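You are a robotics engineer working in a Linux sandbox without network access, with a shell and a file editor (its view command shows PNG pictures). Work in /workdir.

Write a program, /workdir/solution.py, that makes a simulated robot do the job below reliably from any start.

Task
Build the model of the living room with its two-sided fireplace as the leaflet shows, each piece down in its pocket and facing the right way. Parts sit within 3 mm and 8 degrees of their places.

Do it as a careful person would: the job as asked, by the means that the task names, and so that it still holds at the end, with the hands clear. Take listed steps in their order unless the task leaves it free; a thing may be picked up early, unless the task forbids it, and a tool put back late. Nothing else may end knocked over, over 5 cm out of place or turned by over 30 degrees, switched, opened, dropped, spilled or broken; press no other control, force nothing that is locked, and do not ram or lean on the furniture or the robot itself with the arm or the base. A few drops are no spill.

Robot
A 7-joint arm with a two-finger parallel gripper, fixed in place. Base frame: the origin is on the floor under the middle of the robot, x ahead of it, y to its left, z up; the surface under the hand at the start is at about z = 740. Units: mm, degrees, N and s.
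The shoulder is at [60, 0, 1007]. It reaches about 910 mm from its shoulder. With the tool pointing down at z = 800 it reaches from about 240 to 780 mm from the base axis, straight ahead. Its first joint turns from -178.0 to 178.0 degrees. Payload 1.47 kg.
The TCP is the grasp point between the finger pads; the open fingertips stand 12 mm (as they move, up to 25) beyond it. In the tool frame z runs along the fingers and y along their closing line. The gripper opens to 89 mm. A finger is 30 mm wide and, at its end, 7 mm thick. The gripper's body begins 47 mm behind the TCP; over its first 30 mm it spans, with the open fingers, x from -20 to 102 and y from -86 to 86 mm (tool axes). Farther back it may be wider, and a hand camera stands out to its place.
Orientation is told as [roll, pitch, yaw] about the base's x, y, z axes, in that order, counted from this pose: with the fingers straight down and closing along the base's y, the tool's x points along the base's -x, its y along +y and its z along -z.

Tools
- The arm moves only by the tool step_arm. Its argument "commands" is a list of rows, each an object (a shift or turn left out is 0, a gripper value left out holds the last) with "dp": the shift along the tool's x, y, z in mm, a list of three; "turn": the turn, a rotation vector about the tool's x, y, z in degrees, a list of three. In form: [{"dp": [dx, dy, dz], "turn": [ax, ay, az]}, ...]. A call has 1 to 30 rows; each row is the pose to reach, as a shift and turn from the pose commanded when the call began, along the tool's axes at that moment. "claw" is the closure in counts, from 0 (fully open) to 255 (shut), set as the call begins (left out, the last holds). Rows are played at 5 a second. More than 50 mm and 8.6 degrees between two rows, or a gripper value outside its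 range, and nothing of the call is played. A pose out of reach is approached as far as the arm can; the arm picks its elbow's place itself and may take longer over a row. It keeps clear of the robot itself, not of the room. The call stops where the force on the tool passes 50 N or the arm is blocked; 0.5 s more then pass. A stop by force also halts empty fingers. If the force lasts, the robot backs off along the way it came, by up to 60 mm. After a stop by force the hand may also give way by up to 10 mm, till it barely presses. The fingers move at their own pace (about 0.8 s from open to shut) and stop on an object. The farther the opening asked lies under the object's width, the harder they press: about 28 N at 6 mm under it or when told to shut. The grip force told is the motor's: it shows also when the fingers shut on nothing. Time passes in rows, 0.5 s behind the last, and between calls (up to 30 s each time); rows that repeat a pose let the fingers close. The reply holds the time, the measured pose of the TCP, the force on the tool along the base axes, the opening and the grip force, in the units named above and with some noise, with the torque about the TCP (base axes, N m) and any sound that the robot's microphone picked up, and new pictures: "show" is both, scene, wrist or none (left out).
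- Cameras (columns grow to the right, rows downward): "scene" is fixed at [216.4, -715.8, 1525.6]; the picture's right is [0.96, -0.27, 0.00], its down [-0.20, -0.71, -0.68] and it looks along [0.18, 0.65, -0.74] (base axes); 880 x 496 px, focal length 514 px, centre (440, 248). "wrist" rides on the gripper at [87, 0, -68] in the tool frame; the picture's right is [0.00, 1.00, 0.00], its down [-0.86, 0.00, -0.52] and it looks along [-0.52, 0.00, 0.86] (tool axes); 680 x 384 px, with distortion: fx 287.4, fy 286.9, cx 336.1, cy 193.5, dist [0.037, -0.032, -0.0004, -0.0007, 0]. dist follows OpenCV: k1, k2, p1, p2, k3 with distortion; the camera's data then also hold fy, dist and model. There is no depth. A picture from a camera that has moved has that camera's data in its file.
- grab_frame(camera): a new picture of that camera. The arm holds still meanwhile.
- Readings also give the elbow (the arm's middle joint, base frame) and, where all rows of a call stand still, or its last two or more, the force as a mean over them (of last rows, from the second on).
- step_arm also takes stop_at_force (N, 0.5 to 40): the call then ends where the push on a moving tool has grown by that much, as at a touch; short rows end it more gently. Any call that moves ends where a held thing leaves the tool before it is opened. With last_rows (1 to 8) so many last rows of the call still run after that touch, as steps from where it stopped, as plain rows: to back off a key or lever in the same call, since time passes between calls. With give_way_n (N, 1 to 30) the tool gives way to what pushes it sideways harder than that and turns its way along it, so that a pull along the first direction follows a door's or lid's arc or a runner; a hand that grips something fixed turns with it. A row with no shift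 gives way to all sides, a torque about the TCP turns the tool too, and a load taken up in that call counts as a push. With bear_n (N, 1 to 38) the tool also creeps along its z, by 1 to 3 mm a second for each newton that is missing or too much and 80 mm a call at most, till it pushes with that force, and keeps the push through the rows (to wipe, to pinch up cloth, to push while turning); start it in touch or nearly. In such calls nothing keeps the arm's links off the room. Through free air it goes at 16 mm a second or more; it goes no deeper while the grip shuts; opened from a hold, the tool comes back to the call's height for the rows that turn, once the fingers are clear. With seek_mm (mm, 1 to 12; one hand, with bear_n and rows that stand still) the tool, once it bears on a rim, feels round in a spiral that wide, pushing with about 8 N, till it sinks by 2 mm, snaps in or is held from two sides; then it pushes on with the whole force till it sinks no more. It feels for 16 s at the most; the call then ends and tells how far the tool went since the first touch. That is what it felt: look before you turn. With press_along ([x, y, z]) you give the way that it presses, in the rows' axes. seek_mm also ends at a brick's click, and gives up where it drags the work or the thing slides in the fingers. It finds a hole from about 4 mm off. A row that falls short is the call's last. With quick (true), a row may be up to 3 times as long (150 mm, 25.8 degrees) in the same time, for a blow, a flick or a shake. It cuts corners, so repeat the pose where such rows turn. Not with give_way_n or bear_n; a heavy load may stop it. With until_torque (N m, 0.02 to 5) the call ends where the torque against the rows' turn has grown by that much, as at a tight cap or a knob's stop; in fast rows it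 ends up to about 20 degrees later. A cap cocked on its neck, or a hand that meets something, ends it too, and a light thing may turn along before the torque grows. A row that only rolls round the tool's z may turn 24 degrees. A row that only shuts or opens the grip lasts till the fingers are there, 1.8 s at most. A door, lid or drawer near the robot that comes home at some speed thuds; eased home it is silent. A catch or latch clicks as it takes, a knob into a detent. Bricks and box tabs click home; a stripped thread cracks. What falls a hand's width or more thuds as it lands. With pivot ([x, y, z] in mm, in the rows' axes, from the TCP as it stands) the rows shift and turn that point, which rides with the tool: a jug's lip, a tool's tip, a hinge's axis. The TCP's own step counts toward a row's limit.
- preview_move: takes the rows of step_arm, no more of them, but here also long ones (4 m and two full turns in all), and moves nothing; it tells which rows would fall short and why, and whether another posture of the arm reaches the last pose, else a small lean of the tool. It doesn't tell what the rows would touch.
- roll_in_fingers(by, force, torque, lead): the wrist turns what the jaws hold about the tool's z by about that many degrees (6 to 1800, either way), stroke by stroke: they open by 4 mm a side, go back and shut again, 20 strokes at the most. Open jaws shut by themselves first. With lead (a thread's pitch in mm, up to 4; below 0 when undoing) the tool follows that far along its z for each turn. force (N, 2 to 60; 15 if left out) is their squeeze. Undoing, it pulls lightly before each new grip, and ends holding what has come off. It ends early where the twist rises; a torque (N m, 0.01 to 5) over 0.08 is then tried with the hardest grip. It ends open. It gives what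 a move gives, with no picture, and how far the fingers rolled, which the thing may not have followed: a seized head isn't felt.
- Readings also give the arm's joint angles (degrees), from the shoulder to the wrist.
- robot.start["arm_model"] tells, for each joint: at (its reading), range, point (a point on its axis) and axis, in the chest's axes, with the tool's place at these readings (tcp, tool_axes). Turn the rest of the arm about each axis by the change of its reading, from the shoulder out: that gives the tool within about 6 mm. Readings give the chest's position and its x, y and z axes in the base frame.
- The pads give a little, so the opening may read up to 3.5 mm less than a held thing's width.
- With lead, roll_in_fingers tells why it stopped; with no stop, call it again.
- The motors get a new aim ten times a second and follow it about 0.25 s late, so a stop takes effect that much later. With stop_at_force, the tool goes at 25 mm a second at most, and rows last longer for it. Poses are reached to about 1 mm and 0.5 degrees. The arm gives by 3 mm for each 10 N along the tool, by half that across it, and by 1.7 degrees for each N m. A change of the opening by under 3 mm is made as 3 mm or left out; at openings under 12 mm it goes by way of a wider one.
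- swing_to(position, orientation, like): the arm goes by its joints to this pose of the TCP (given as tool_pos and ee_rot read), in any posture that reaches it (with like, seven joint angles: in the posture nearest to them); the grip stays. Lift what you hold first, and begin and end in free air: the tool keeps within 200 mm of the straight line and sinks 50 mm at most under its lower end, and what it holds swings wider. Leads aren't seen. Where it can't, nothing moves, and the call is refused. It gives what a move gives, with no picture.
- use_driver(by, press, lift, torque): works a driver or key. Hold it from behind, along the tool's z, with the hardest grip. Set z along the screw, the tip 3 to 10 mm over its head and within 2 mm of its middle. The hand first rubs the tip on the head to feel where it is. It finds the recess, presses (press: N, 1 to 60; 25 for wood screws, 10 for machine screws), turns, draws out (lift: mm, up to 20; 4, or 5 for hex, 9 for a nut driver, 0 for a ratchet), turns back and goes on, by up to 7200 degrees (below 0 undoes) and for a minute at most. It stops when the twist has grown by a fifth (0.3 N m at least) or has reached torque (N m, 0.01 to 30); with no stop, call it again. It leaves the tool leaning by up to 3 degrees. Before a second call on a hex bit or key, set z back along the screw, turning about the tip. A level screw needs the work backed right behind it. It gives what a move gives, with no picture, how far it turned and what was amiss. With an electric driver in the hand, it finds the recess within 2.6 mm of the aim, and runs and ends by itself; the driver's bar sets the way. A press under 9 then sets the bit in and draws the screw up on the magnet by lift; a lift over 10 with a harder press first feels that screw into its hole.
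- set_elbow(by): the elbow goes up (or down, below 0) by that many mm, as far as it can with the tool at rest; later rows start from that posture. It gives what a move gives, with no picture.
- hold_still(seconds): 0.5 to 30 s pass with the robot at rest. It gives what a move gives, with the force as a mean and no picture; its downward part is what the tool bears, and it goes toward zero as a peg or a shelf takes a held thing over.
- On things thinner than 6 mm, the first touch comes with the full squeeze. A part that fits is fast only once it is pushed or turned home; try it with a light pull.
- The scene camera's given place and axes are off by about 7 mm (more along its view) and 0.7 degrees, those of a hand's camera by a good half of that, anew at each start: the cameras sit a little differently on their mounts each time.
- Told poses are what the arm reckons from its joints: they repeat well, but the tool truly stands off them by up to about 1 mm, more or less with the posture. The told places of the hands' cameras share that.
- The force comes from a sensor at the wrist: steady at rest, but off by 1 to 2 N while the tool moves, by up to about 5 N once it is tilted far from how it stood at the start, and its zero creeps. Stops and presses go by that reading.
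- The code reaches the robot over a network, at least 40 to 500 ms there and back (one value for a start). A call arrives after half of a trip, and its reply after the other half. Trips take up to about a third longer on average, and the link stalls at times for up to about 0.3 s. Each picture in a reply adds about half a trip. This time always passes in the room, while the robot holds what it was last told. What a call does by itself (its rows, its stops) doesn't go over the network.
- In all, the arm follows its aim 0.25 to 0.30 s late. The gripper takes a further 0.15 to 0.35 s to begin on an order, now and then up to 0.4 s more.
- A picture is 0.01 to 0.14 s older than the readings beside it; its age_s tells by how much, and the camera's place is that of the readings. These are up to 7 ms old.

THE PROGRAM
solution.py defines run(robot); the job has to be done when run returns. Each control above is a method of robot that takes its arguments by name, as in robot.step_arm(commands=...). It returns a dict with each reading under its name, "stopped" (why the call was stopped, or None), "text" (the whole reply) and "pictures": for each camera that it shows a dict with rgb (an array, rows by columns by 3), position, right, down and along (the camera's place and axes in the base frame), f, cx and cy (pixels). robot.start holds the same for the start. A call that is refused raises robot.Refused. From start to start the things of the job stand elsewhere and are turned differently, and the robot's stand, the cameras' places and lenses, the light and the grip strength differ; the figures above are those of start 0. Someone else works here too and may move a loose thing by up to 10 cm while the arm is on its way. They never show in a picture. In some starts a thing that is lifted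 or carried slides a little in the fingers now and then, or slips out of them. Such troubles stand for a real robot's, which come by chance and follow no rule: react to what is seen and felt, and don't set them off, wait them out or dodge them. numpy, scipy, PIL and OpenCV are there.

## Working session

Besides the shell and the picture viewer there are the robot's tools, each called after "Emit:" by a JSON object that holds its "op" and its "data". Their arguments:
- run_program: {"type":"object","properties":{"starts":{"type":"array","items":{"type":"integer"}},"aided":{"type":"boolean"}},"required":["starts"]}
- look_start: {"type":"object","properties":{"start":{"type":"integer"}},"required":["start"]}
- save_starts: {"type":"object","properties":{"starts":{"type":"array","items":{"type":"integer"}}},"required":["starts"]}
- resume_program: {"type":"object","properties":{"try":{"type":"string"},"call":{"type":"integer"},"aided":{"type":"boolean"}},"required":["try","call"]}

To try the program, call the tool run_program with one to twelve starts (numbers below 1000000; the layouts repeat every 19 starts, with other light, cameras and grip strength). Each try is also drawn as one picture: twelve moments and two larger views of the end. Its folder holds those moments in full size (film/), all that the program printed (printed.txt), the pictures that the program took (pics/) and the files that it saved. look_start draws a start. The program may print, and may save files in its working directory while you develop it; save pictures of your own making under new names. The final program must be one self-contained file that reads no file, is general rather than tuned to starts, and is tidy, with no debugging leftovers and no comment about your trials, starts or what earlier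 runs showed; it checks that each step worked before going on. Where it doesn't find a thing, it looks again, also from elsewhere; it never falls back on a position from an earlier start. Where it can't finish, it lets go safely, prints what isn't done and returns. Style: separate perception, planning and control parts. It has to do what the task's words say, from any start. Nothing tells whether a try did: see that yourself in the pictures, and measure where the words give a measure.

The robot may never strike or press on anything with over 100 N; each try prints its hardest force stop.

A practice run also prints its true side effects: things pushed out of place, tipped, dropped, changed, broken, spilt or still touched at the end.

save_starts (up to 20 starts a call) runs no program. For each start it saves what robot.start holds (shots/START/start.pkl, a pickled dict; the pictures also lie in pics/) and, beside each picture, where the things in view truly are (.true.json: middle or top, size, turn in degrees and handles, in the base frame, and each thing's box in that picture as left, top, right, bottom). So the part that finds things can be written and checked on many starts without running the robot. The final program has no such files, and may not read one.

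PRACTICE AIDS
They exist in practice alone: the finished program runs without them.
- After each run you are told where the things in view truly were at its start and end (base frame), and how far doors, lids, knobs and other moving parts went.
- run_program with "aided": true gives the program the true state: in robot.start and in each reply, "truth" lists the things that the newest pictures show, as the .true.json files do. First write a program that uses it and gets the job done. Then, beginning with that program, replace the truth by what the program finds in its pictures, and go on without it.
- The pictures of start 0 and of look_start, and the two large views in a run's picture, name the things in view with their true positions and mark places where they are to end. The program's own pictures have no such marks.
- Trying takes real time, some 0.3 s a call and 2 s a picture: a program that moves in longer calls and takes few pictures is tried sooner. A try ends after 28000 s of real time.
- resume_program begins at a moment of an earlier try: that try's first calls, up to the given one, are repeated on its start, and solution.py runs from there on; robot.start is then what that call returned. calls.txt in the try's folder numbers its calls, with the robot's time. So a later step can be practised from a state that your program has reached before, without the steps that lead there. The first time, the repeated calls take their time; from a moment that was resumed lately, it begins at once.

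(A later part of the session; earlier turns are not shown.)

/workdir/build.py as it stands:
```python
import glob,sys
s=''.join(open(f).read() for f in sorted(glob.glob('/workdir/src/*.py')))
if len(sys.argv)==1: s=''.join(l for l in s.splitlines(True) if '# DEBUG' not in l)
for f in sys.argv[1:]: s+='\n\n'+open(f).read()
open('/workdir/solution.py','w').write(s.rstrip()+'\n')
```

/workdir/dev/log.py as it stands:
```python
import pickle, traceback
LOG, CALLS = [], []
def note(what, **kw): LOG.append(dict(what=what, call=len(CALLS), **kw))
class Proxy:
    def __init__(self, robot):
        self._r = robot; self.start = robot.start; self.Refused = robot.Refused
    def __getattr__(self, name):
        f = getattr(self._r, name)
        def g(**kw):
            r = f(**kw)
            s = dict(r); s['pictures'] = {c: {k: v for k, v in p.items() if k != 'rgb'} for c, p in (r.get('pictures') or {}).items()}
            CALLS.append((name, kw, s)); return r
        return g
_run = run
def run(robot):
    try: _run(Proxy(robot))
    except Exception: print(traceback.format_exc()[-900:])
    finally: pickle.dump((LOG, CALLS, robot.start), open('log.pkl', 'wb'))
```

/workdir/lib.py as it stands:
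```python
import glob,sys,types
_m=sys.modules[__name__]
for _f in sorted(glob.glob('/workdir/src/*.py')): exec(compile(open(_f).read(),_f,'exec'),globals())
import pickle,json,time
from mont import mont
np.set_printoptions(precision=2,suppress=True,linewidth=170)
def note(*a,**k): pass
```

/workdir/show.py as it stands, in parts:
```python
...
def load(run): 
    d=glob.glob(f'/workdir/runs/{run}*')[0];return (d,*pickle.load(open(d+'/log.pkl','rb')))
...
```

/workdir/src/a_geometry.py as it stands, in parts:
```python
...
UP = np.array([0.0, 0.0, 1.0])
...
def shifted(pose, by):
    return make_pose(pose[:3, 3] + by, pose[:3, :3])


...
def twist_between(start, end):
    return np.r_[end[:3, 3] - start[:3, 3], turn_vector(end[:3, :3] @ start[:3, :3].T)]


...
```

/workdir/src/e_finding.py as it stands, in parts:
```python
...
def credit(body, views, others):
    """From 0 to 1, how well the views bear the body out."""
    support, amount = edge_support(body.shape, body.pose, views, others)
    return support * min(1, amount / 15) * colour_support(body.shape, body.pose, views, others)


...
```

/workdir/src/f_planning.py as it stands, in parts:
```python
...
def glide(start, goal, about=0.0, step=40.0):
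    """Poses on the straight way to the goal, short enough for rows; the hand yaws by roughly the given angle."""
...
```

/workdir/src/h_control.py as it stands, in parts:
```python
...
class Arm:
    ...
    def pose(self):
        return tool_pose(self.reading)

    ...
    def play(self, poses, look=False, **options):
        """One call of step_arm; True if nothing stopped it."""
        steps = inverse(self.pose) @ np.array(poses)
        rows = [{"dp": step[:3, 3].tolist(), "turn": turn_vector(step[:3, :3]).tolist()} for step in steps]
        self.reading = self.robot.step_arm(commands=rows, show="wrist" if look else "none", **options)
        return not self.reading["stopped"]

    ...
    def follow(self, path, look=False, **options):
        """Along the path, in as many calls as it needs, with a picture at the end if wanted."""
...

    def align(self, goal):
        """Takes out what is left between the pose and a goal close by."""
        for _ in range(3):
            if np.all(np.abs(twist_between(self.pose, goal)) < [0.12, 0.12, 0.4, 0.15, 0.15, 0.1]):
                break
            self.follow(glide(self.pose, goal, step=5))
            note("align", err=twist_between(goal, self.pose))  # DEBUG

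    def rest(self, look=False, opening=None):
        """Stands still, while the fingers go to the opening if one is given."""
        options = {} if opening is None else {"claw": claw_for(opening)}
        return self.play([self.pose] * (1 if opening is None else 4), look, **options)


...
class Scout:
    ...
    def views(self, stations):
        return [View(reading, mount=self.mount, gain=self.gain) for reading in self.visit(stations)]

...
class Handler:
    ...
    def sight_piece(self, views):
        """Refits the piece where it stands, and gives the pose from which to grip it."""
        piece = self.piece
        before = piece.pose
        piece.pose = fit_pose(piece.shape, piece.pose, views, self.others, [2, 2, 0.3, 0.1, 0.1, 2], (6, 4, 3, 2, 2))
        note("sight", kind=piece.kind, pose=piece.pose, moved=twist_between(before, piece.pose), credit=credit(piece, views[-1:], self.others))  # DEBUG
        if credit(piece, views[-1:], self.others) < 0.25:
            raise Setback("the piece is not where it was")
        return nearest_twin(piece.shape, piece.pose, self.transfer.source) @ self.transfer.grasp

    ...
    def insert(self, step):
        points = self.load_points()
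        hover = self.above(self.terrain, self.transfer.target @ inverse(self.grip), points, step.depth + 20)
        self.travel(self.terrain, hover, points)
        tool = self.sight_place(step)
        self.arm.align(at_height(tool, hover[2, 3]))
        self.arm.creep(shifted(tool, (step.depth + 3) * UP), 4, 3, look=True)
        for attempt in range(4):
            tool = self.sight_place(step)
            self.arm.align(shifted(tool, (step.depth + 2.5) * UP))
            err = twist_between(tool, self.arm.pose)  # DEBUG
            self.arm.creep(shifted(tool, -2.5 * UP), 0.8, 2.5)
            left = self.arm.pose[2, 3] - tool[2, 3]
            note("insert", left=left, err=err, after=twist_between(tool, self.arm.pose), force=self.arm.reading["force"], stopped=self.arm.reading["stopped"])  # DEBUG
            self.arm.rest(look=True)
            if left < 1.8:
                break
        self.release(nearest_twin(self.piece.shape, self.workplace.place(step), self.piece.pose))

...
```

```bash
cd /workdir; cat > t.py <<'E'
from show import *
d,LOG,CALLS,st=load('013_start0')
for e in LOG:
    if e['what']=='scan':
        r=e['rows'];print(e['kind'],e['o'],'xy',r[0,:2].round(1),' | '.join(f"{a[2]:.1f}:({a[3]:.1f},{a[4]:.1f},{a[5]:.1f})" for a in r if np.linalg.norm(a[3:])>.4 or a is r[-1]),'free until',[round(a[2],1) for a in r if np.linalg.norm(a[3:])<=.4][-1:],'end xy',r[-1,:2].round(1))
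    elif e['what']=='give': print(e['kind'],'give',e['a'],e['b'],e['f'],round(e['t'],1),e['s'])
    elif e['what'] in('grip','place') and np.abs(e['moved']).max()>.45: print('    ',e['what'],e['moved'])
E
python3 t.py
```

```text
hearth (0, 7) xy [-0.4  7. ] 4.4:(-0.1,-0.2,0.6) | 4.3:(-0.3,-0.4,2.8) | 4.3:(-0.9,-0.3,5.3) | 4.3:(-2.3,-0.6,7.9) free until [np.float64(4.9)] end xy [0.9 7.1]
hearth (0, 0) xy [-0.1  0.2] -0.7:(-0.4,-0.2,2.6) | -0.8:(-1.4,-0.0,5.8) | -0.9:(-1.2,0.5,5.5) | -1.1:(-2.3,-0.0,8.2) free until [np.float64(-0.7)] end xy [0.  0.6]
hearth (0, 1) xy [0.3 1.2] 4.2:(-0.1,-0.4,0.6) | 3.9:(-0.0,-1.0,2.4) | 3.7:(-1.4,-1.0,6.0) free until [np.float64(5.1)] end xy [0.5 0.8]
hearth (0, 2) xy [-0.2  2.5] 4.1:(0.2,-0.1,2.0) | 4.1:(-0.3,0.2,2.9) | 3.9:(-1.0,-0.1,5.5) | 3.9:(-2.3,-0.5,8.1) free until [np.float64(4.2)] end xy [0.6 3. ]
hearth (0, -1) xy [-0.1 -1.2] 3.9:(0.0,0.4,0.9) | 3.0:(-0.3,1.5,1.1) | 2.5:(-1.3,2.6,1.5) | 1.2:(-1.5,2.7,1.8) | 0.0:(-1.5,2.8,1.8) | -0.2:(-1.7,2.8,2.8) | -0.4:(-2.5,2.8,5.3) free until [np.float64(4.9)] end xy [-0.2 -0.6]
hearth (1, 0) xy [1.5 0.1] 4.2:(0.9,0.2,2.1) | 4.0:(-0.8,0.3,5.7) | 3.4:(-1.2,0.1,6.6) free until [np.float64(5.0)] end xy [1.1 0. ]
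     grip [ 0.12 -0.06 -0.07 -0.02  0.58 -0.1 ]
hearth (-1, 0) xy [-0.4 -0.6] 2.9:(1.0,0.3,0.2) | 1.5:(0.5,-0.0,0.0) | -0.5:(0.2,-0.1,0.5) | -0.6:(-0.3,-0.3,2.5) | -0.7:(-0.7,-0.5,5.3) | -0.7:(-0.3,0.1,7.0) free until [np.float64(0.4)] end xy [-0.1 -0.2]
hearth (2, 0) xy [ 1.3 -0.4] 4.0:(-0.1,0.1,1.2) | 4.2:(0.1,0.1,2.4) | 4.0:(-0.6,-1.3,5.6) | 3.6:(-2.0,-0.2,7.4) free until [np.float64(4.4)] end xy [ 2.1 -0. ]
     grip [ 0.39  0.07 -0.06  0.03  0.53  0.05]
hearth give [ 0.16 -1.48  4.27  0.08 -0.23 -0.23] [ 0.06 -0.48 -0.93  0.05  0.27 -0.03] [-0.5 -0.7  5.2] 3.5 None
     place [-0.47  0.13 -0.01  0.01  0.03 -0.01]
hearth give [ 1.61 -0.16  4.05 -0.04 -0.31  0.05] [ 1.21 -0.16  3.55 -0.01 -0.91 -0.05] [ 0.6 -0.7  3.4] 3.5 None
hearth give [-1.11  1.47  4.47  0.17 -0.16 -0.03] [-1.11  0.57 -0.83 -0.03 -0.17 -0.13] [ 0.9 -0.7  4. ] 3.4 None
     grip [-0.85  0.17 -0.16  0.03 -0.02  0.  ]
ottoman (0, 7) xy [0.1 6.7] 4.5:(-0.1,0.4,2.4) | 4.5:(-0.5,1.1,5.3) | 4.5:(-1.0,1.8,7.3) free until [np.float64(4.5)] end xy [0.2 6.2]
ottoman (0, 0) xy [-0.  -0.2] 3.4:(-0.4,1.2,2.4) | -0.3:(-0.1,0.4,1.1) | -0.3:(-0.3,0.6,2.5) | -0.3:(-0.8,1.5,4.8) | -0.2:(-1.2,2.5,7.1) free until [np.float64(0.2)] end xy [-0.2 -0.2]
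ottoman (0, 1) xy [-0.4  0.8] 3.9:(0.2,-0.3,0.3) | 2.7:(0.2,-0.7,0.1) | 1.4:(0.1,-0.4,-0.2) | -0.4:(-0.2,0.5,2.5) | -0.4:(-0.7,1.4,5.1) | -0.4:(-1.1,1.9,7.1) free until [np.float64(-0.4)] end xy [-0.1  0.3]
ottoman (0, 2) xy [0.5 2.7] 4.7:(0.0,-0.1,1.0) | 4.7:(-0.2,0.2,2.9) | 4.7:(-0.6,1.1,5.2) | 4.4:(-1.1,1.9,7.4) free until [np.float64(5.1)] end xy [1.  2.5]
ottoman (0, -1) xy [-0.7 -1.1] 4.0:(-0.2,0.1,0.6) | 3.9:(-0.6,0.8,2.4) | 3.9:(-1.0,1.9,4.9) | 3.8:(-1.5,2.8,7.1) free until [np.float64(4.4)] end xy [-0.8 -0.8]
     grip [-0.72 -0.01 -0.15  0.01 -0.06  0.  ]
     place [0.03 0.46 0.26 0.01 0.01 0.01]
ottoman (1, 0) xy [1.1 0.4] 4.4:(-0.3,0.5,2.4) | 4.3:(-0.8,1.3,4.6) | 4.3:(-1.2,2.1,6.7) free until [np.float64(4.4)] end xy [ 1.2 -0.1]
     grip [ 0.56  0.17  0.14  0.01 -0.01  0.  ]
ottoman (-1, 0) xy [-1.1 -0.3] 3.4:(0.5,0.0,0.3) | 2.2:(0.4,0.2,0.1) | -0.3:(0.0,-0.0,1.2) | -0.3:(-0.1,0.3,2.9) | -0.3:(-0.6,1.2,4.9) | -0.3:(0.1,0.3,6.2) free until [np.float64(0.2)] end xy [-0.7 -0.4]
ottoman (2, 0) xy [ 1.9 -0.2] 4.5:(-0.3,0.6,2.5) | 4.5:(-0.9,1.6,5.0) | 4.5:(-1.4,2.4,7.2) free until [np.float64(4.8)] end xy [ 1.8 -0.7]
ottoman give [-1.16 -0.65  3.71 -0.16 -0.3   0.  ] [-0.66 -0.25 -0.79  0.05 -0.    0.  ] [-0.3 -0.1  3.4] 3.5 None
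ottoman give [-0.09 -1.37  4.64  0.17  0.04  0.  ] [-0.09 -1.17  4.54 -0.07 -0.16 -0.1 ] [ 0.5 -0.7  4. ] 3.5 None
ottoman give [ 0.89  1.86  3.9   0.02  0.1  -0.  ] [ 0.79  1.76  3.9  -0.   -0.12  0.  ] [ 0.1 -0.6  3.4] 3.4 None
     grip [ 0.06 -0.59  0.08  0.01 -0.08  0.14]
coffee table (0, 7) xy [-0.1  7.1] 4.6:(-0.1,-0.4,1.5) | 4.6:(-0.4,-1.0,3.5) | 4.6:(-0.6,-2.2,6.2) free until [np.float64(5.1)] end xy [-0.   7.5]
coffee table (0, 0) xy [-0.   0.3] -0.3:(-0.1,0.0,1.1) | -0.4:(-0.1,-0.3,3.4) | -0.3:(-0.9,0.1,5.5) | -0.4:(-1.1,-1.1,8.3) free until [np.float64(0.2)] end xy [0.1 0.4]
coffee table (0, 1) xy [0.2 1. ] 4.1:(0.1,0.3,0.2) | 4.1:(-0.2,-1.0,3.0) | 3.9:(-0.3,-1.8,4.5) | 3.7:(-0.3,-2.6,6.4) free until [np.float64(5.5)] end xy [0.2 1. ]
coffee table (0, 2) xy [0.4 2.5] 4.4:(0.0,0.2,0.9) | 4.4:(0.0,-0.7,3.3) | 4.3:(-0.7,-0.3,4.9) | 4.2:(-0.8,-1.6,7.7) free until [np.float64(5.1)] end xy [0.6 2.6]
coffee table (0, -1) xy [-0.1 -1.2] 3.2:(-0.0,1.1,0.4) | 2.7:(-0.6,2.4,1.1) | 1.9:(-0.6,2.5,1.2) | 0.5:(-0.4,2.7,0.8) | 0.2:(-0.4,2.6,1.1) | -0.7:(-0.4,2.1,2.8) | -0.8:(-0.7,1.1,5.4) | -0.8:(-1.1,-0.2,8.6) free until [np.float64(3.9)] end xy [-0.1 -0.5]
coffee table (1, 0) xy [1.1 0.2] 3.8:(-0.6,-0.0,0.8) | 3.3:(-1.2,-0.2,2.7) | 3.2:(-1.6,-2.3,6.6) free until [np.float64(4.6)] end xy [0.3 0.3]
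coffee table (-1, 0) xy [-0.4 -0.2] -0.2:(0.0,-0.0,0.8) | -0.2:(-0.1,-1.0,3.2) | -0.3:(-0.1,-1.8,5.7) | -0.3:(-0.7,-4.2,9.5) free until [np.float64(0.3)] end xy [-0.4  0.5]
coffee table (2, 0) xy [1.9 0.2] 4.3:(-0.2,0.1,1.1) | 4.2:(-0.4,-0.5,3.6) | 4.2:(-0.7,-1.5,6.7) free until [np.float64(5.0)] end xy [2.3 0.9]
     grip [-0.48 -0.18 -0.13  0.03 -0.18 -0.05]
coffee table give [ 1.7  -0.04  4.38  0.16 -0.18 -0.24] [ 0.5  -0.44 -0.72 -0.35 -0.   -0.13] [-2.1 -0.5  4.8] 3.4 None
coffee table give [0.42 1.8  4.1  0.15 0.07 0.28] [ 0.62  1.8   4.1   0.54  0.28 -0.31] [ 1.1 -0.6  3. ] 3.4 None
coffee table give [-0.53 -0.98  2.91 -0.13 -0.14 -0.08] [-0.43 -0.98 -0.79 -0.33 -0.05 -0.08] [-1.2 -0.2  5. ] 3.3 None
```

```bash
cd /workdir
python3 - <<'E'
s=open('/workdir/src/h_control.py').read()
old=s[s.index("    def align(self, goal):"):s.index("    def rest(self")]
new='''    def align(self, goal):
        """Takes out what is left between the pose and a goal close by, as far as the arm's smallest step allows."""
        for _ in range(3):
            if np.all(np.abs(twist_between(self.pose, goal)) < [0.5, 0.5, 1.5, 0.5, 0.5, 0.35]):
                break
            self.follow(glide(self.pose, goal, step=5))

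    def ease_in(self):
        """Pushes lightly downward and gives way sideways, so that a rim's bevel guides the piece; then eases off."""
        self.play([self.pose] * 12, bear_n=5, give_way_n=1, press_along=(self.pose[:3, :3].T @ -UP).tolist())
        self.play([shifted(self.pose, UP * np.clip(self.reading["force"][2] / 2.5 - 0.5, 0, 2))])

'''
s=s.replace(old,new)
s=s.replace('''            left = self.arm.pose[2, 3] - tool[2, 3]
''','''            left = self.arm.pose[2, 3] - tool[2, 3]
            first = left  # DEBUG
            if left > 1.5:
                self.arm.ease_in()
                left = self.arm.pose[2, 3] - tool[2, 3]
''').replace('''note("insert", left=left, err=err, after=twist_between(tool, self.arm.pose), force=self.arm.reading["force"], stopped=self.arm.reading["stopped"])''','''note("insert", first=first, left=left, err=err, force=self.arm.reading["force"], stopped=bool(self.arm.reading["stopped"]))''')
s=s.replace("if credit(piece, views[-1:], self.others) < 0.25:","if credit(piece, views[:1], self.others) < 0.25:")
open('/workdir/src/h_control.py','w').write(s)
s=open('/workdir/dev/log.py').read()
s=s.replace("print(traceback.format_exc()[-900:])","print(len(CALLS), ' '.join(l.strip() for l in traceback.format_exc().splitlines() if 'File' in l or l[0]!=' ')[-260:], CALLS[-1][2]['stopped'])")
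open('/workdir/dev/log.py','w').write(s)
E
python3 build.py dev/log.py
```

```text
(no output)
```

Emit:
{"op": "run_program", "data": {"starts": [2,4,5,6,7,8]}}

```text
start 2: the program ran to its end; ended at 421 s after 146 calls; force stops 0; side effects: none; picture: runs/014_start2/film.png
truly, at the start (base frame, mm): model hearth middle [209.0, 593.0, 753.0], turned 48.0 degrees; model log fire middle [48.0, 700.0, 755.0], turned 119.0 degrees; model firebox middle [588.0, 225.0, 776.0], turned 43.0 degrees; model mantel middle [557.0, 154.0, 750.0], turned -166.0 degrees; model chimney middle [734.0, 189.0, 768.0], turned 49.0 degrees; model sofa corner middle [8.0, 565.0, 766.0], turned -41.0 degrees; model sofa seat middle [102.0, 531.0, 766.0], turned 49.0 degrees; model sofa seat middle [170.0, 518.0, 766.0], turned -48.0 degrees; model coffee table middle [126.0, 673.0, 757.0], turned 42.0 degrees; model media unit middle [194.0, 714.0, 758.0], turned -42.0 degrees; model television middle [610.0, -30.0, 762.0], turned -135.0 degrees; model ottoman middle [116.0, 461.0, 758.0], turned -44.0 degrees; model ottoman middle [511.0, 85.0, 758.0], turned 144.0 degrees; model armchair middle [62.0, 621.0, 771.0], turned -39.0 degrees; model armchair middle [571.0, 40.0, 771.0], turned -72.0 degrees; model pedestal table middle [677.0, 153.0, 765.0], turned -93.0 degrees
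truly, at the end (base frame, mm): model hearth middle [400.0, 366.0, 763.0], turned -44.0 degrees; model firebox middle [399.0, 365.0, 798.0], turned 135.0 degrees; model mantel middle [400.0, 365.0, 818.0], turned -44.0 degrees; model chimney middle [399.0, 365.0, 846.0], turned 136.0 degrees; model sofa corner middle [217.0, 411.0, 776.0], turned -44.0 degrees; model sofa seat middle [252.0, 379.0, 776.0], turned -44.0 degrees; model sofa seat middle [250.0, 445.0, 776.0], turned -134.0 degrees; model coffee table middle [126.0, 673.0, 757.0], turned 42.0 degrees; model media unit middle [194.0, 714.0, 758.0], turned -42.0 degrees; model television middle [610.0, -30.0, 762.0], turned -135.0 degrees; model ottoman middle [116.0, 461.0, 758.0], turned -44.0 degrees; model ottoman middle [511.0, 85.0, 758.0], turned 144.0 degrees; model armchair middle [62.0, 621.0, 771.0], turned -39.0 degrees; model armchair middle [571.0, 40.0, 771.0], turned -72.0 degrees; model vase middle [415.0, 143.0, 755.0], turned -52.0 degrees; model potted plant middle [276.0, 634.0, 772.0], turned -44.0 degrees
146 Traceback (most recent call last): File "solution.py", line 1731, in run File "solution.py", line 1713, in run File "solution.py", line 1696, in build_in <run_path>.Setback: no grasp None

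start 4: the program ran to its end; ended at 76 s after 16 calls; force stops 0; side effects: none; picture: runs/014_start4/film.png
truly, at the start (base frame, mm): model hearth middle [206.0, 608.0, 753.0], turned 48.0 degrees; model log fire middle [87.0, 577.0, 760.0], turned 8.0 degrees; model firebox middle [604.0, 206.0, 776.0], turned -48.0 degrees; model mantel middle [531.0, 181.0, 750.0], turned 47.0 degrees; model chimney middle [731.0, 203.0, 768.0], turned 49.0 degrees; model sofa corner middle [5.0, 579.0, 766.0], turned -41.0 degrees; model sofa seat middle [58.0, 526.0, 766.0], turned -47.0 degrees; model sofa seat middle [167.0, 532.0, 766.0], turned -48.0 degrees; model coffee table middle [109.0, 701.0, 757.0], turned -134.0 degrees; model media unit middle [-41.0, 621.0, 753.0], turned 45.0 degrees; model television middle [569.0, 262.0, 767.0], turned 136.0 degrees; model ottoman middle [113.0, 508.0, 758.0], turned -138.0 degrees; model ottoman middle [495.0, 115.0, 758.0], turned -118.0 degrees; model armchair middle [59.0, 635.0, 771.0], turned -39.0 degrees; model armchair middle [569.0, 47.0, 771.0], turned 169.0 degrees; model pedestal table middle [629.0, 0.0, 760.0], turned 134.0 degrees
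truly, at the end (base frame, mm): model hearth middle [206.0, 608.0, 753.0], turned 48.0 degrees; model log fire middle [87.0, 577.0, 760.0], turned 8.0 degrees; model sofa corner middle [5.0, 579.0, 766.0], turned -41.0 degrees; model sofa seat middle [58.0, 526.0, 766.0], turned -47.0 degrees; model sofa seat middle [167.0, 532.0, 766.0], turned -48.0 degrees; model coffee table middle [109.0, 701.0, 757.0], turned -134.0 degrees; model media unit middle [-41.0, 621.0, 753.0], turned 45.0 degrees; model television middle [569.0, 262.0, 767.0], turned 136.0 degrees; model ottoman middle [113.0, 508.0, 758.0], turned -138.0 degrees; model armchair middle [59.0, 635.0, 771.0], turned -39.0 degrees; model armchair middle [569.0, 47.0, 771.0], turned 169.0 degrees; model pedestal table middle [629.0, 0.0, 760.0], turned 134.0 degrees; model potted plant middle [261.0, 680.0, 772.0], turned 49.0 degrees; model parts tray middle [141.0, 612.0, 745.0], turned -44.0 degrees; yellow t-shirt middle [281.0, 871.0, 772.0], its own corners (two of the hem, then the upper outer ends) [[229.0, 811.0, 741.0], [273.0, 869.0, 741.0], [386.0, 838.0, 741.0], [187.0, 885.0, 741.0]], the middle of its top edge [355.0, 916.0, 745.0], 20% lying open; leaflet middle [544.0, 622.0, 873.0], turned -42.0 degrees
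  return _methods._mean(a, axis=axis, dtype=dtype,
  ret = ret.dtype.type(ret / rcount)
16 aceback (most recent call last): File "solution.py", line 1731, in run File "solution.py", line 1711, in run File "solution.py", line 1521, in survey File "solution.py", line 989, in find_tray ValueError: cannot reshape array of size 1 into shape (261,newaxis) None

start 5: the program ran to its end; ended at 929 s after 328 calls; force stops 0; side effects: none; picture: runs/014_start5/film.png
truly, at the start (base frame, mm): model hearth middle [308.0, 490.0, 753.0], turned 46.0 degrees; model log fire middle [215.0, 469.0, 760.0], turned -42.0 degrees; model firebox middle [661.0, 41.0, 776.0], turned -51.0 degrees; model mantel middle [582.0, 26.0, 750.0], turned 41.0 degrees; model chimney middle [783.0, 29.0, 768.0], turned 43.0 degrees; model sofa corner middle [107.0, 467.0, 766.0], turned -43.0 degrees; model sofa seat middle [174.0, 399.0, 766.0], turned -122.0 degrees; model sofa seat middle [267.0, 416.0, 766.0], turned -50.0 degrees; model coffee table middle [228.0, 547.0, 757.0], turned 63.0 degrees; model media unit middle [296.0, 611.0, 758.0], turned -44.0 degrees; model television middle [733.0, 91.0, 767.0], turned 130.0 degrees; model ottoman middle [212.0, 360.0, 758.0], turned -46.0 degrees; model ottoman middle [730.0, -8.0, 758.0], turned 41.0 degrees; model armchair middle [162.0, 522.0, 771.0], turned -41.0 degrees; model armchair middle [525.0, -32.0, 771.0], turned 128.0 degrees; model pedestal table middle [756.0, -83.0, 760.0], turned 75.0 degrees
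truly, at the end (base frame, mm): model hearth middle [480.0, 244.0, 763.0], turned -50.0 degrees; model log fire middle [480.0, 244.0, 782.0], turned -50.0 degrees; model firebox middle [480.0, 244.0, 798.0], turned -49.0 degrees; model mantel middle [481.0, 244.0, 818.0], turned 132.0 degrees; model chimney middle [481.0, 244.0, 846.0], turned 132.0 degrees; model sofa corner middle [304.0, 309.0, 776.0], turned -50.0 degrees; model sofa seat middle [334.0, 273.0, 776.0], turned -50.0 degrees; model sofa seat middle [340.0, 339.0, 776.0], turned -140.0 degrees; model coffee table middle [412.0, 306.0, 767.0], turned 130.0 degrees; model media unit middle [476.0, 401.0, 768.0], turned -50.0 degrees; model television middle [476.0, 401.0, 799.0], turned -50.0 degrees; model ottoman middle [549.0, 227.0, 768.0], turned -116.0 degrees; model ottoman middle [455.0, 149.0, 768.0], turned -66.0 degrees; model armchair middle [584.0, 184.0, 781.0], turned 40.0 degrees; model armchair middle [491.0, 106.0, 781.0], turned 40.0 degrees; model pedestal table middle [535.0, 149.0, 775.0], turned 57.0 degrees

start 6: the program ran to its end; ended at 179 s after 52 calls; force stops 0; side effects: none; picture: runs/014_start6/film.png
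truly, at the start (base frame, mm): model hearth middle [175.0, 611.0, 753.0], turned 51.0 degrees; model log fire middle [-35.0, 574.0, 760.0], turned -107.0 degrees; model firebox middle [573.0, 265.0, 776.0], turned 46.0 degrees; model mantel middle [523.0, 203.0, 750.0], turned 50.0 degrees; model chimney middle [713.0, 241.0, 768.0], turned -109.0 degrees; model sofa corner middle [-73.0, 632.0, 761.0], turned 51.0 degrees; model sofa seat middle [29.0, 544.0, 766.0], turned -138.0 degrees; model sofa seat middle [139.0, 533.0, 766.0], turned -45.0 degrees; model coffee table middle [87.0, 686.0, 757.0], turned 45.0 degrees; model media unit middle [152.0, 731.0, 758.0], turned -39.0 degrees; model television middle [756.0, 181.0, 762.0], turned -123.0 degrees; model ottoman middle [89.0, 474.0, 758.0], turned -41.0 degrees; model ottoman middle [447.0, 166.0, 758.0], turned -145.0 degrees; model armchair middle [50.0, 629.0, 771.0], turned -124.0 degrees; model armchair middle [562.0, 75.0, 771.0], turned -23.0 degrees; model pedestal table middle [600.0, 175.0, 765.0], turned 157.0 degrees
truly, at the end (base frame, mm): model hearth middle [377.0, 394.0, 763.0], turned -40.0 degrees; model log fire middle [292.0, 450.0, 767.0], turned 133.0 degrees; model firebox middle [573.0, 265.0, 776.0], turned 46.0 degrees; model mantel middle [523.0, 203.0, 750.0], turned 50.0 degrees; model chimney middle [713.0, 241.0, 768.0], turned -109.0 degrees; model sofa corner middle [-73.0, 632.0, 761.0], turned 51.0 degrees; model sofa seat middle [29.0, 544.0, 766.0], turned -138.0 degrees; model sofa seat middle [139.0, 533.0, 766.0], turned -45.0 degrees; model coffee table middle [87.0, 686.0, 757.0], turned 45.0 degrees; model media unit middle [152.0, 731.0, 758.0],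 turned -39.0 degrees; model television middle [756.0, 181.0, 762.0], turned -123.0 degrees; model ottoman middle [89.0, 474.0, 758.0], turned -41.0 degrees; model ottoman middle [447.0, 166.0, 758.0], turned -145.0 degrees; model armchair middle [50.0, 629.0, 771.0], turned -124.0 degrees; model armchair middle [562.0, 75.0, 771.0], turned -23.0 degrees; model pedestal table middle [600.0, 175.0, 765.0], turned 157.0 degrees
52  recent call last): File "solution.py", line 1731, in run File "solution.py", line 1713, in run File "solution.py", line 1702, in build_in File "solution.py", line 1634, in insert File "solution.py", line 1566, in travel <run_path>.Setback: the way is not free stopped in row 14: the held thing left the tool; the commanded pose is now the measured one

start 7: the program ran to its end; ended at 484 s after 145 calls; force stops 0; side effects: none; picture: runs/014_start7/film.png
truly, at the start (base frame, mm): model hearth middle [127.0, 595.0, 753.0], turned 53.0 degrees; model log fire middle [52.0, 556.0, 760.0], turned 90.0 degrees; model firebox middle [564.0, 262.0, 776.0], turned 76.0 degrees; model mantel middle [508.0, 188.0, 750.0], turned 52.0 degrees; model chimney middle [705.0, 228.0, 768.0], turned 54.0 degrees; model sofa corner middle [-71.0, 548.0, 766.0], turned -36.0 degrees; model sofa seat middle [-13.0, 500.0, 766.0], turned -42.0 degrees; model sofa seat middle [94.0, 516.0, 766.0], turned -43.0 degrees; model coffee table middle [37.0, 667.0, 757.0], turned 47.0 degrees; model media unit middle [101.0, 714.0, 758.0], turned -37.0 degrees; model television middle [678.0, 167.0, 767.0], turned 74.0 degrees; model ottoman middle [46.0, 454.0, 758.0], turned -39.0 degrees; model ottoman middle [474.0, 119.0, 758.0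], turned -69.0 degrees; model armchair middle [-22.0, 609.0, 771.0], turned -34.0 degrees; model armchair middle [561.0, 45.0, 771.0], turned 45.0 degrees; model pedestal table middle [575.0, 134.0, 765.0], turned -39.0 degrees
truly, at the end (base frame, mm): model hearth middle [336.0, 385.0, 763.0], turned -39.0 degrees; model firebox middle [336.0, 385.0, 798.0], turned 141.0 degrees; model mantel middle [335.0, 385.0, 818.0], turned 141.0 degrees; model chimney middle [335.0, 385.0, 846.0], turned -39.0 degrees; model sofa corner middle [151.0, 415.0, 776.0], turned -39.0 degrees; model sofa seat middle [188.0, 385.0, 776.0], turned -39.0 degrees; model sofa seat middle [181.0, 451.0, 776.0], turned -128.0 degrees; model coffee table middle [37.0, 667.0, 757.0], turned 47.0 degrees; model media unit middle [101.0, 714.0, 758.0], turned -37.0 degrees; model ottoman middle [46.0, 454.0, 758.0], turned -39.0 degrees; model ottoman middle [474.0, 119.0, 758.0], turned -69.0 degrees; model armchair middle [-22.0, 609.0, 771.0], turned -34.0 degrees; model armchair middle [561.0, 45.0, 771.0], turned 45.0 degrees; model vase middle [505.0, 90.0, 759.0], turned -39.0 degrees; model potted plant middle [215.0, 647.0, 772.0], turned 136.0 degrees; model window seat middle [615.0, 305.0, 783.0], turned -41.0 degrees
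145 Traceback (most recent call last): File "solution.py", line 1731, in run File "solution.py", line 1713, in run File "solution.py", line 1696, in build_in <run_path>.Setback: no grasp None

start 8: the program ran to its end; ended at 387 s after 141 calls; force stops 0; side effects: none; picture: runs/014_start8/film.png
truly, at the start (base frame, mm): model hearth middle [494.0, 144.0, 753.0], turned -1.0 degrees; model log fire middle [436.0, 173.0, 760.0], turned 166.0 degrees; model firebox middle [439.0, -406.0, 776.0], turned -134.0 degrees; model mantel middle [349.0, -410.0, 750.0], turned 173.0 degrees; model chimney middle [481.0, -541.0, 768.0], turned -6.0 degrees; model sofa corner middle [342.0, 278.0, 766.0], turned -90.0 degrees; model sofa seat middle [335.0, 203.0, 766.0], turned -96.0 degrees; model sofa seat middle [411.0, 125.0, 766.0], turned -97.0 degrees; model coffee table middle [497.0, 238.0, 757.0], turned 30.0 degrees; model media unit middle [576.0, 234.0, 758.0], turned -91.0 degrees; model television middle [424.0, -512.0, 767.0], turned 70.0 degrees; model ottoman middle [333.0, 128.0, 758.0], turned -93.0 degrees; model ottoman middle [269.0, -431.0, 758.0], turned 122.0 degrees; model armchair middle [420.0, 273.0, 771.0], turned -88.0 degrees; model armchair middle [262.0, -572.0, 771.0], turned 169.0 degrees; model pedestal table middle [257.0, -506.0, 765.0], turned -74.0 degrees
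truly, at the end (base frame, mm): model hearth middle [441.0, -163.0, 763.0], turned -95.0 degrees; model log fire middle [441.0, -163.0, 782.0], turned 85.0 degrees; model firebox middle [442.0, -164.0, 798.0], turned -95.0 degrees; model mantel middle [442.0, -164.0, 818.0], turned -95.0 degrees; model chimney middle [442.0, -163.0, 846.0], turned 85.0 degrees; model sofa corner middle [364.0, 8.0, 776.0], turned -96.0 degrees; model sofa seat middle [331.0, 193.0, 766.0], turned -90.0 degrees; model sofa seat middle [411.0, 3.0, 776.0], turned 175.0 degrees; model coffee table middle [497.0, 238.0, 757.0], turned 30.0 degrees; model media unit middle [576.0, 234.0, 758.0], turned -91.0 degrees; model television middle [424.0, -512.0, 767.0], turned 70.0 degrees; model ottoman middle [400.0, 128.0, 758.0], turned -87.0 degrees; model ottoman middle [269.0, -431.0, 758.0], turned 122.0 degrees; model armchair middle [262.0, -572.0, 771.0], turned 169.0 degrees; model pedestal table middle [257.0, -506.0, 765.0], turned -74.0 degrees; model vase middle [418.0, -586.0, 759.0], turned -30.0 degrees
141  recent call last): File "solution.py", line 1731, in run File "solution.py", line 1713, in run File "solution.py", line 1702, in build_in File "solution.py", line 1634, in insert File "solution.py", line 1566, in travel <run_path>.Setback: the way is not free stopped in row 5: the held thing left the tool; the commanded pose is now the measured one
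```

```bash
cd /workdir; python3 show.py 014_start5 0 400 insert released | cut -c1-150; python3 show.py 014_start6 40 60| cut -c1-150;  python3 show.py 014_start8 125 160| cut -c1-150; python3 - <<'E'
from show import *
d,LOG,CALLS,st=load('014_start4')
for k,(n,kw,r) in enumerate(CALLS): print(k+1,n,len(kw.get('commands',[])),r['tool_pos'],r['joint angles'],r['stopped'])
for s in ('014_start6','014_start8'):
    d,LOG,CALLS,st=load(s);print(CALLS[-2][2]['tool_pos'],CALLS[-2][2]['time_s']);print(CALLS[-1][2]['text'])
E
```

```text
37 insert first=3.63 left=-0.27 err=[ 0.36 -0.25  8.23  0.24 -0.29  0.16] force=[1.4, 0.8, 0.2] stopped=False
40 released kind=hearth moved=[-0.9  -0.37 -0.15 -0.11  0.01  0.12] credit=0.84
52 insert first=3.73 left=-0.07 err=[ 0.35  0.17  7.83  0.05  0.01 -0.22] force=[1.1, 0.6, 2.9] stopped=False
55 released kind=fire moved=[-0.84 -0.69 -0.19  0.05  0.25 -0.09] credit=0.55
70 insert first=3.45 left=1.05 err=[ 0.13  0.27  8.25  0.07 -0.1   0.3 ] force=[1.4, -0.4, 2.5] stopped=False
73 released kind=firebox moved=[-0.7   0.7  -0.16 -0.54 -0.58  0.29] credit=0.71
86 insert first=0.73 left=0.73 err=[ 0.19 -0.31 18.93  0.15 -0.4   0.08] force=[-0.2, 0.2, 0.7] stopped=True
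89 released kind=mantel moved=[ 0.27  0.21 -0.18  0.27  0.06  0.02] credit=0.86
98 insert first=0.66 left=0.66 err=[-0.03 -0.22  9.96 -0.21  0.01 -0.27] force=[0.6, 0.2, 0.7] stopped=True
101 released kind=chimney moved=[ 0.79  0.07  0.08  0.17 -0.09  0.42] credit=0.92
109 insert first=0.04 left=0.04 err=[-0.09 -0.09  7.74 -0.02  0.13  0.07] force=[1.0, 0.1, 0.6] stopped=True
112 released kind=corner moved=[-0.27 -0.47  0.14 -0.02 -0.25 -0.45] credit=0.69
122 insert first=0.38 left=0.38 err=[ 0.37 -0.39  8.68 -0.3   0.14 -0.19] force=[0.5, -0.3, 0.2] stopped=True
125 released kind=seat moved=[ 0.07 -0.11 -0.04 -0.06  0.16 -0.7 ] credit=0.65
135 insert first=-0.33 left=-0.33 err=[ 0.16 -0.37  7.87 -0.16 -0.2   0.04] force=[0.6, 0.1, -0.2] stopped=True
138 released kind=seat moved=[-1.04 -0.51 -0.02 -0.36  0.94 -1.9 ] credit=0.72
147 insert first=-0.29 left=-0.29 err=[-0.21  0.11  8.61  0.13 -0.03 -0.08] force=[0.7, 0.5, 0.4] stopped=True
150 released kind=media unit moved=[ 0.28  0.89 -0.15  0.33 -0.31 -0.  ] credit=0.93
164 insert first=3.12 left=-0.58 err=[ 0.18  0.23  8.72 -0.12 -0.14 -0.09] force=[1.1, 0.7, 2.3] stopped=False
167 released kind=coffee table moved=[-0.75  0.17 -0.74  0.14  0.49 -0.34] credit=0.77
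178 insert first=-0.30 left=-0.30 err=[-0.15  0.49  7.1  -0.18 -0.47  0.24] force=[0.1, 0.4, 0.4] stopped=True
181 released kind=television moved=[ 0.86 -1.54  0.71 -1.29 -1.    0.09] credit=0.70
197 insert first=3.26 left=-0.54 err=[ 0.43 -0.01  7.36 -0.28 -0.08 -0.14] force=[1.8, 1.0, 1.4] stopped=False
200 released kind=armchair moved=[-0.11  0.44  0.36  0.37 -0.12  0.24] credit=0.53
212 insert first=3.37 left=-0.93 err=[ 0.25  0.1   7.57 -0.38 -0.27 -0.33] force=[1.1, 0.4, 3.0] stopped=False
215 released kind=armchair moved=[-0.98 -0.25 -0.21  0.51  0.26  0.4 ] credit=0.79
229 insert first=3.50 left=-0.60 err=[ 0.05 -0.28  7.5   0.16 -0.13  0.  ] force=[2.0, 2.0, 1.8] stopped=False
232 released kind=ottoman moved=[-0.6  -0.56 -0.15 -0.06  0.3  -0.  ] credit=0.72
243 insert first=-0.02 left=-0.02 err=[-0.11  0.24  7.78  0.21  0.02  0.  ] force=[-0.4, 0.4, 0.5] stopped=True
246 released kind=ottoman moved=[ 0.1   0.27  0.1  -0.03 -0.67  0.01] credit=0.64
258 insert first=-0.51 left=-0.51 err=[-0.31 -0.29  8.49  0.34  0.06  0.  ] force=[-0.3, 0.5, 0.6] stopped=True
261 released kind=pedestal moved=[ 0.86  0.54 -0.24  0.71 -0.48 -0.  ] credit=0.71
275 insert first=1.58 left=1.78 err=[-0.06 -0.22  7.78  0.06 -0.2   0.1 ] force=[0.6, 1.1, 2.7] stopped=False
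278 released kind=vase moved=[-1.04 -0.63  0.55  0.67  0.31 -0.  ] credit=0.50
296 insert first=4.38 left=-0.22 err=[ 0.06  0.18  7.98 -0.14  0.    0.12] force=[1.8, 1.3, 2.5] stopped=False
299 released kind=window moved=[-1.85  0.6  -0.18  0.15  0.88  0.09] credit=0.73
310 insert first=0.24 left=0.24 err=[ 0.31 -0.45  8.24 -0.22  0.33 -0.  ] force=[-0.1, 0.0, 0.4] stopped=True
313 released kind=lamp moved=[-0.64 -0.48 -0.2   0.01 -0.06 -0.  ] credit=0.79
325 insert first=0.33 left=0.33 err=[ 0.02 -0.2   7.33 -0.2   0.48 -0.  ] force=[0.0, 0.0, 0.3] stopped=True
328 released kind=plant moved=[0.59 0.94 0.41 0.54 0.09 0.  ] credit=0.66
41 insert first=3.23 left=-0.37 err=[ 0.4  -0.25  8.63  0.09  0.31  0.18] force=[-0.5, -1.5, 4.6] stopped=False
44 released kind=hearth moved=[-0.41  0.15 -0.33  0.06  0.05  0.23] credit=0.87
44 plan kind=fire cost=3.94 total=3.94 width=18.00
45 sight kind=fire moved=[ 0.34 -0.13 -0.02  0.   -0.   -0.44] credit=0.57
48 sight kind=fire moved=[ 0.11 -0.2  -0.01 -0.   -0.    0.13] credit=0.56
50 closed width=18.00 want=18.00
51 grip kind=fire moved=[ 0.02 -0.66  0.02  0.01 -0.05 -0.2 ] support=0.67 48.75 width=18.00
125 sight kind=seat moved=[ 0.14 -0.11  0.   -0.    0.    0.22] credit=0.60
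127 closed width=42.10 want=42.00
128 grip kind=seat moved=[ 0.12  0.01 -0.09 -0.06 -0.17 -0.29] support=0.69 70.65 width=42.10
129 grip kind=seat moved=[-0.43  0.7  -0.16 -0.07 -0.22 -0.14] support=0.72 71.15 width=42.10
129 place moved=[-0.35  0.05 -0.04  0.04  0.04  0.08] support=0.93 222.83
131 grip kind=seat moved=[ 0.39 -0.07  0.02 -0.04 -0.02  0.17] support=0.50 70.60 width=42.10
131 place moved=[ 0.25 -0.07 -0.1  -0.   -0.01 -0.1 ] support=0.90 162.82
132 insert first=0.63 left=0.63 err=[ 0.15 -0.13  7.63  0.01 -0.05  0.16] force=[-0.1, 0.0, 0.6] stopped=True
135 released kind=seat moved=[ 0.17 -0.63 -0.02 -0.83 -0.58 -0.14] credit=0.67
135 plan kind=seat cost=3.25 total=3.25 width=42.00
136 sight kind=seat moved=[ 0.21  0.19  0.13 -0.   -0.01 -0.15] credit=0.79
137 sight kind=seat moved=[ 0.07  0.07  0.15 -0.01 -0.01  0.22] credit=0.62
139 closed width=42.10 want=42.00
140 grip kind=seat moved=[ 0.41  0.22  0.04  0.04  0.06 -0.03] support=0.73 70.86 width=42.10
1 step_arm 11 [507.0, -22.4, 1081.9] [74.6, -18.3, -66.4, 103.9, -16.9, 84.1, -93.9] None
2 set_elbow 0 [506.7, -22.2, 1082.1] [68.7, -14.9, -62.8, 104.1, -13.4, 83.2, -96.9] None
3 step_arm 20 [420.2, 394.6, 912.0] [67.3, 36.1, -39.0, 83.4, 37.2, 92.1, -151.3] None
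4 step_arm 16 [400.0, 326.8, 908.0] [104.1, 10.8, -62.6, 120.5, 11.3, 56.4, -101.9] None
5 step_arm 13 [324.4, 533.1, 908.2] [98.0, 36.7, -46.5, 87.0, 28.1, 70.1, -90.4] None
6 step_arm 13 [322.8, 491.1, 902.3] [112.3, 41.4, -57.7, 91.3, 14.8, 71.6, -66.3] None
7 step_arm 20 [424.8, 430.0, 916.6] [101.1, 39.1, -66.7, 96.6, 38.6, 70.7, -20.6] None
8 step_arm 20 [522.5, 328.3, 908.0] [90.0, 52.4, -78.2, 93.5, 51.3, 79.6, 52.2] None
9 step_arm 18 [361.8, 397.1, 911.8] [99.3, 2.5, -39.7, 129.7, -35.4, 39.6, 85.9] None
10 step_arm 23 [420.0, 286.3, 901.7] [92.1, 0.6, -61.6, 130.4, 28.9, 48.3, 88.3] None
11 step_arm 14 [318.0, 407.5, 907.4] [105.1, 10.6, -49.6, 118.3, 9.9, 56.4, 98.0] None
12 step_arm 15 [347.5, 358.8, 913.8] [109.8, -3.3, -52.0, 130.8, -25.7, 47.8, 161.0] None
13 step_arm 15 [187.5, 567.8, 970.9] [104.4, 27.1, -35.7, 85.0, 17.1, 74.9, 113.5] None
14 step_arm 16 [100.1, 622.1, 992.8] [111.9, 39.2, -25.5, 64.3, -12.5, 84.6, 105.3] None
15 step_arm 16 [206.7, 640.8, 970.3] [83.6, 38.8, -11.4, 62.5, 8.3, 77.6, 53.2] None
16 step_arm 17 [192.7, 680.9, 967.8] [71.7, 51.9, 5.3, 41.6, 11.0, 85.1, -7.3] None
[-35.6, 573.0, 790.7] 175.9
time_s: 179.3
tool_pos: [259.9, 443.8, 834.2]
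ee_rot: [-0.2, 0.3, -98.8]
force: [0.4, -0.6, -0.1]
ft_torque: [0.08, 0.06, 0.0]
gripper_width: 0.0
grip_force: 20.9
joint angles: [28.4, 17.3, 38.4, 123.2, -15.0, 43.9, -4.8]
elbow: [156.0, 89.0, 1274.1]
joints allow a turn about the tool's z of: [190.0, -200.0]
chest position: [0.0, 0.1, 1006.9]
chest axes: [[1.0, 0.0001, -0.0001], [-0.0001, 1.0, 0.0], [0.0001, 0.0, 1.0]]
stopped in row 14: the held thing left the tool; the commanded pose is now the measured one
[335.7, 203.3, 790.4] 385.2
time_s: 386.8
tool_pos: [341.0, 154.8, 844.1]
ee_rot: [0.1, 0.5, -96.6]
force: [0.0, -0.3, 0.3]
ft_torque: [0.03, -0.01, 0.0]
gripper_width: 11.9
grip_force: 2.2
joint angles: [18.3, -17.5, 11.0, 157.1, 5.6, 39.9, -58.9]
elbow: [19.9, -3.0, 1301.9]
joints allow a turn about the tool's z of: [250.0, -170.0]
chest position: [-0.1, -0.1, 1007.0]
chest axes: [[1.0, 0.0, 0.0], [0.0, 1.0, 0.0], [0.0, 0.0, 1.0]]
stopped in row 5: the held thing left the tool; the commanded pose is now the measured one
```

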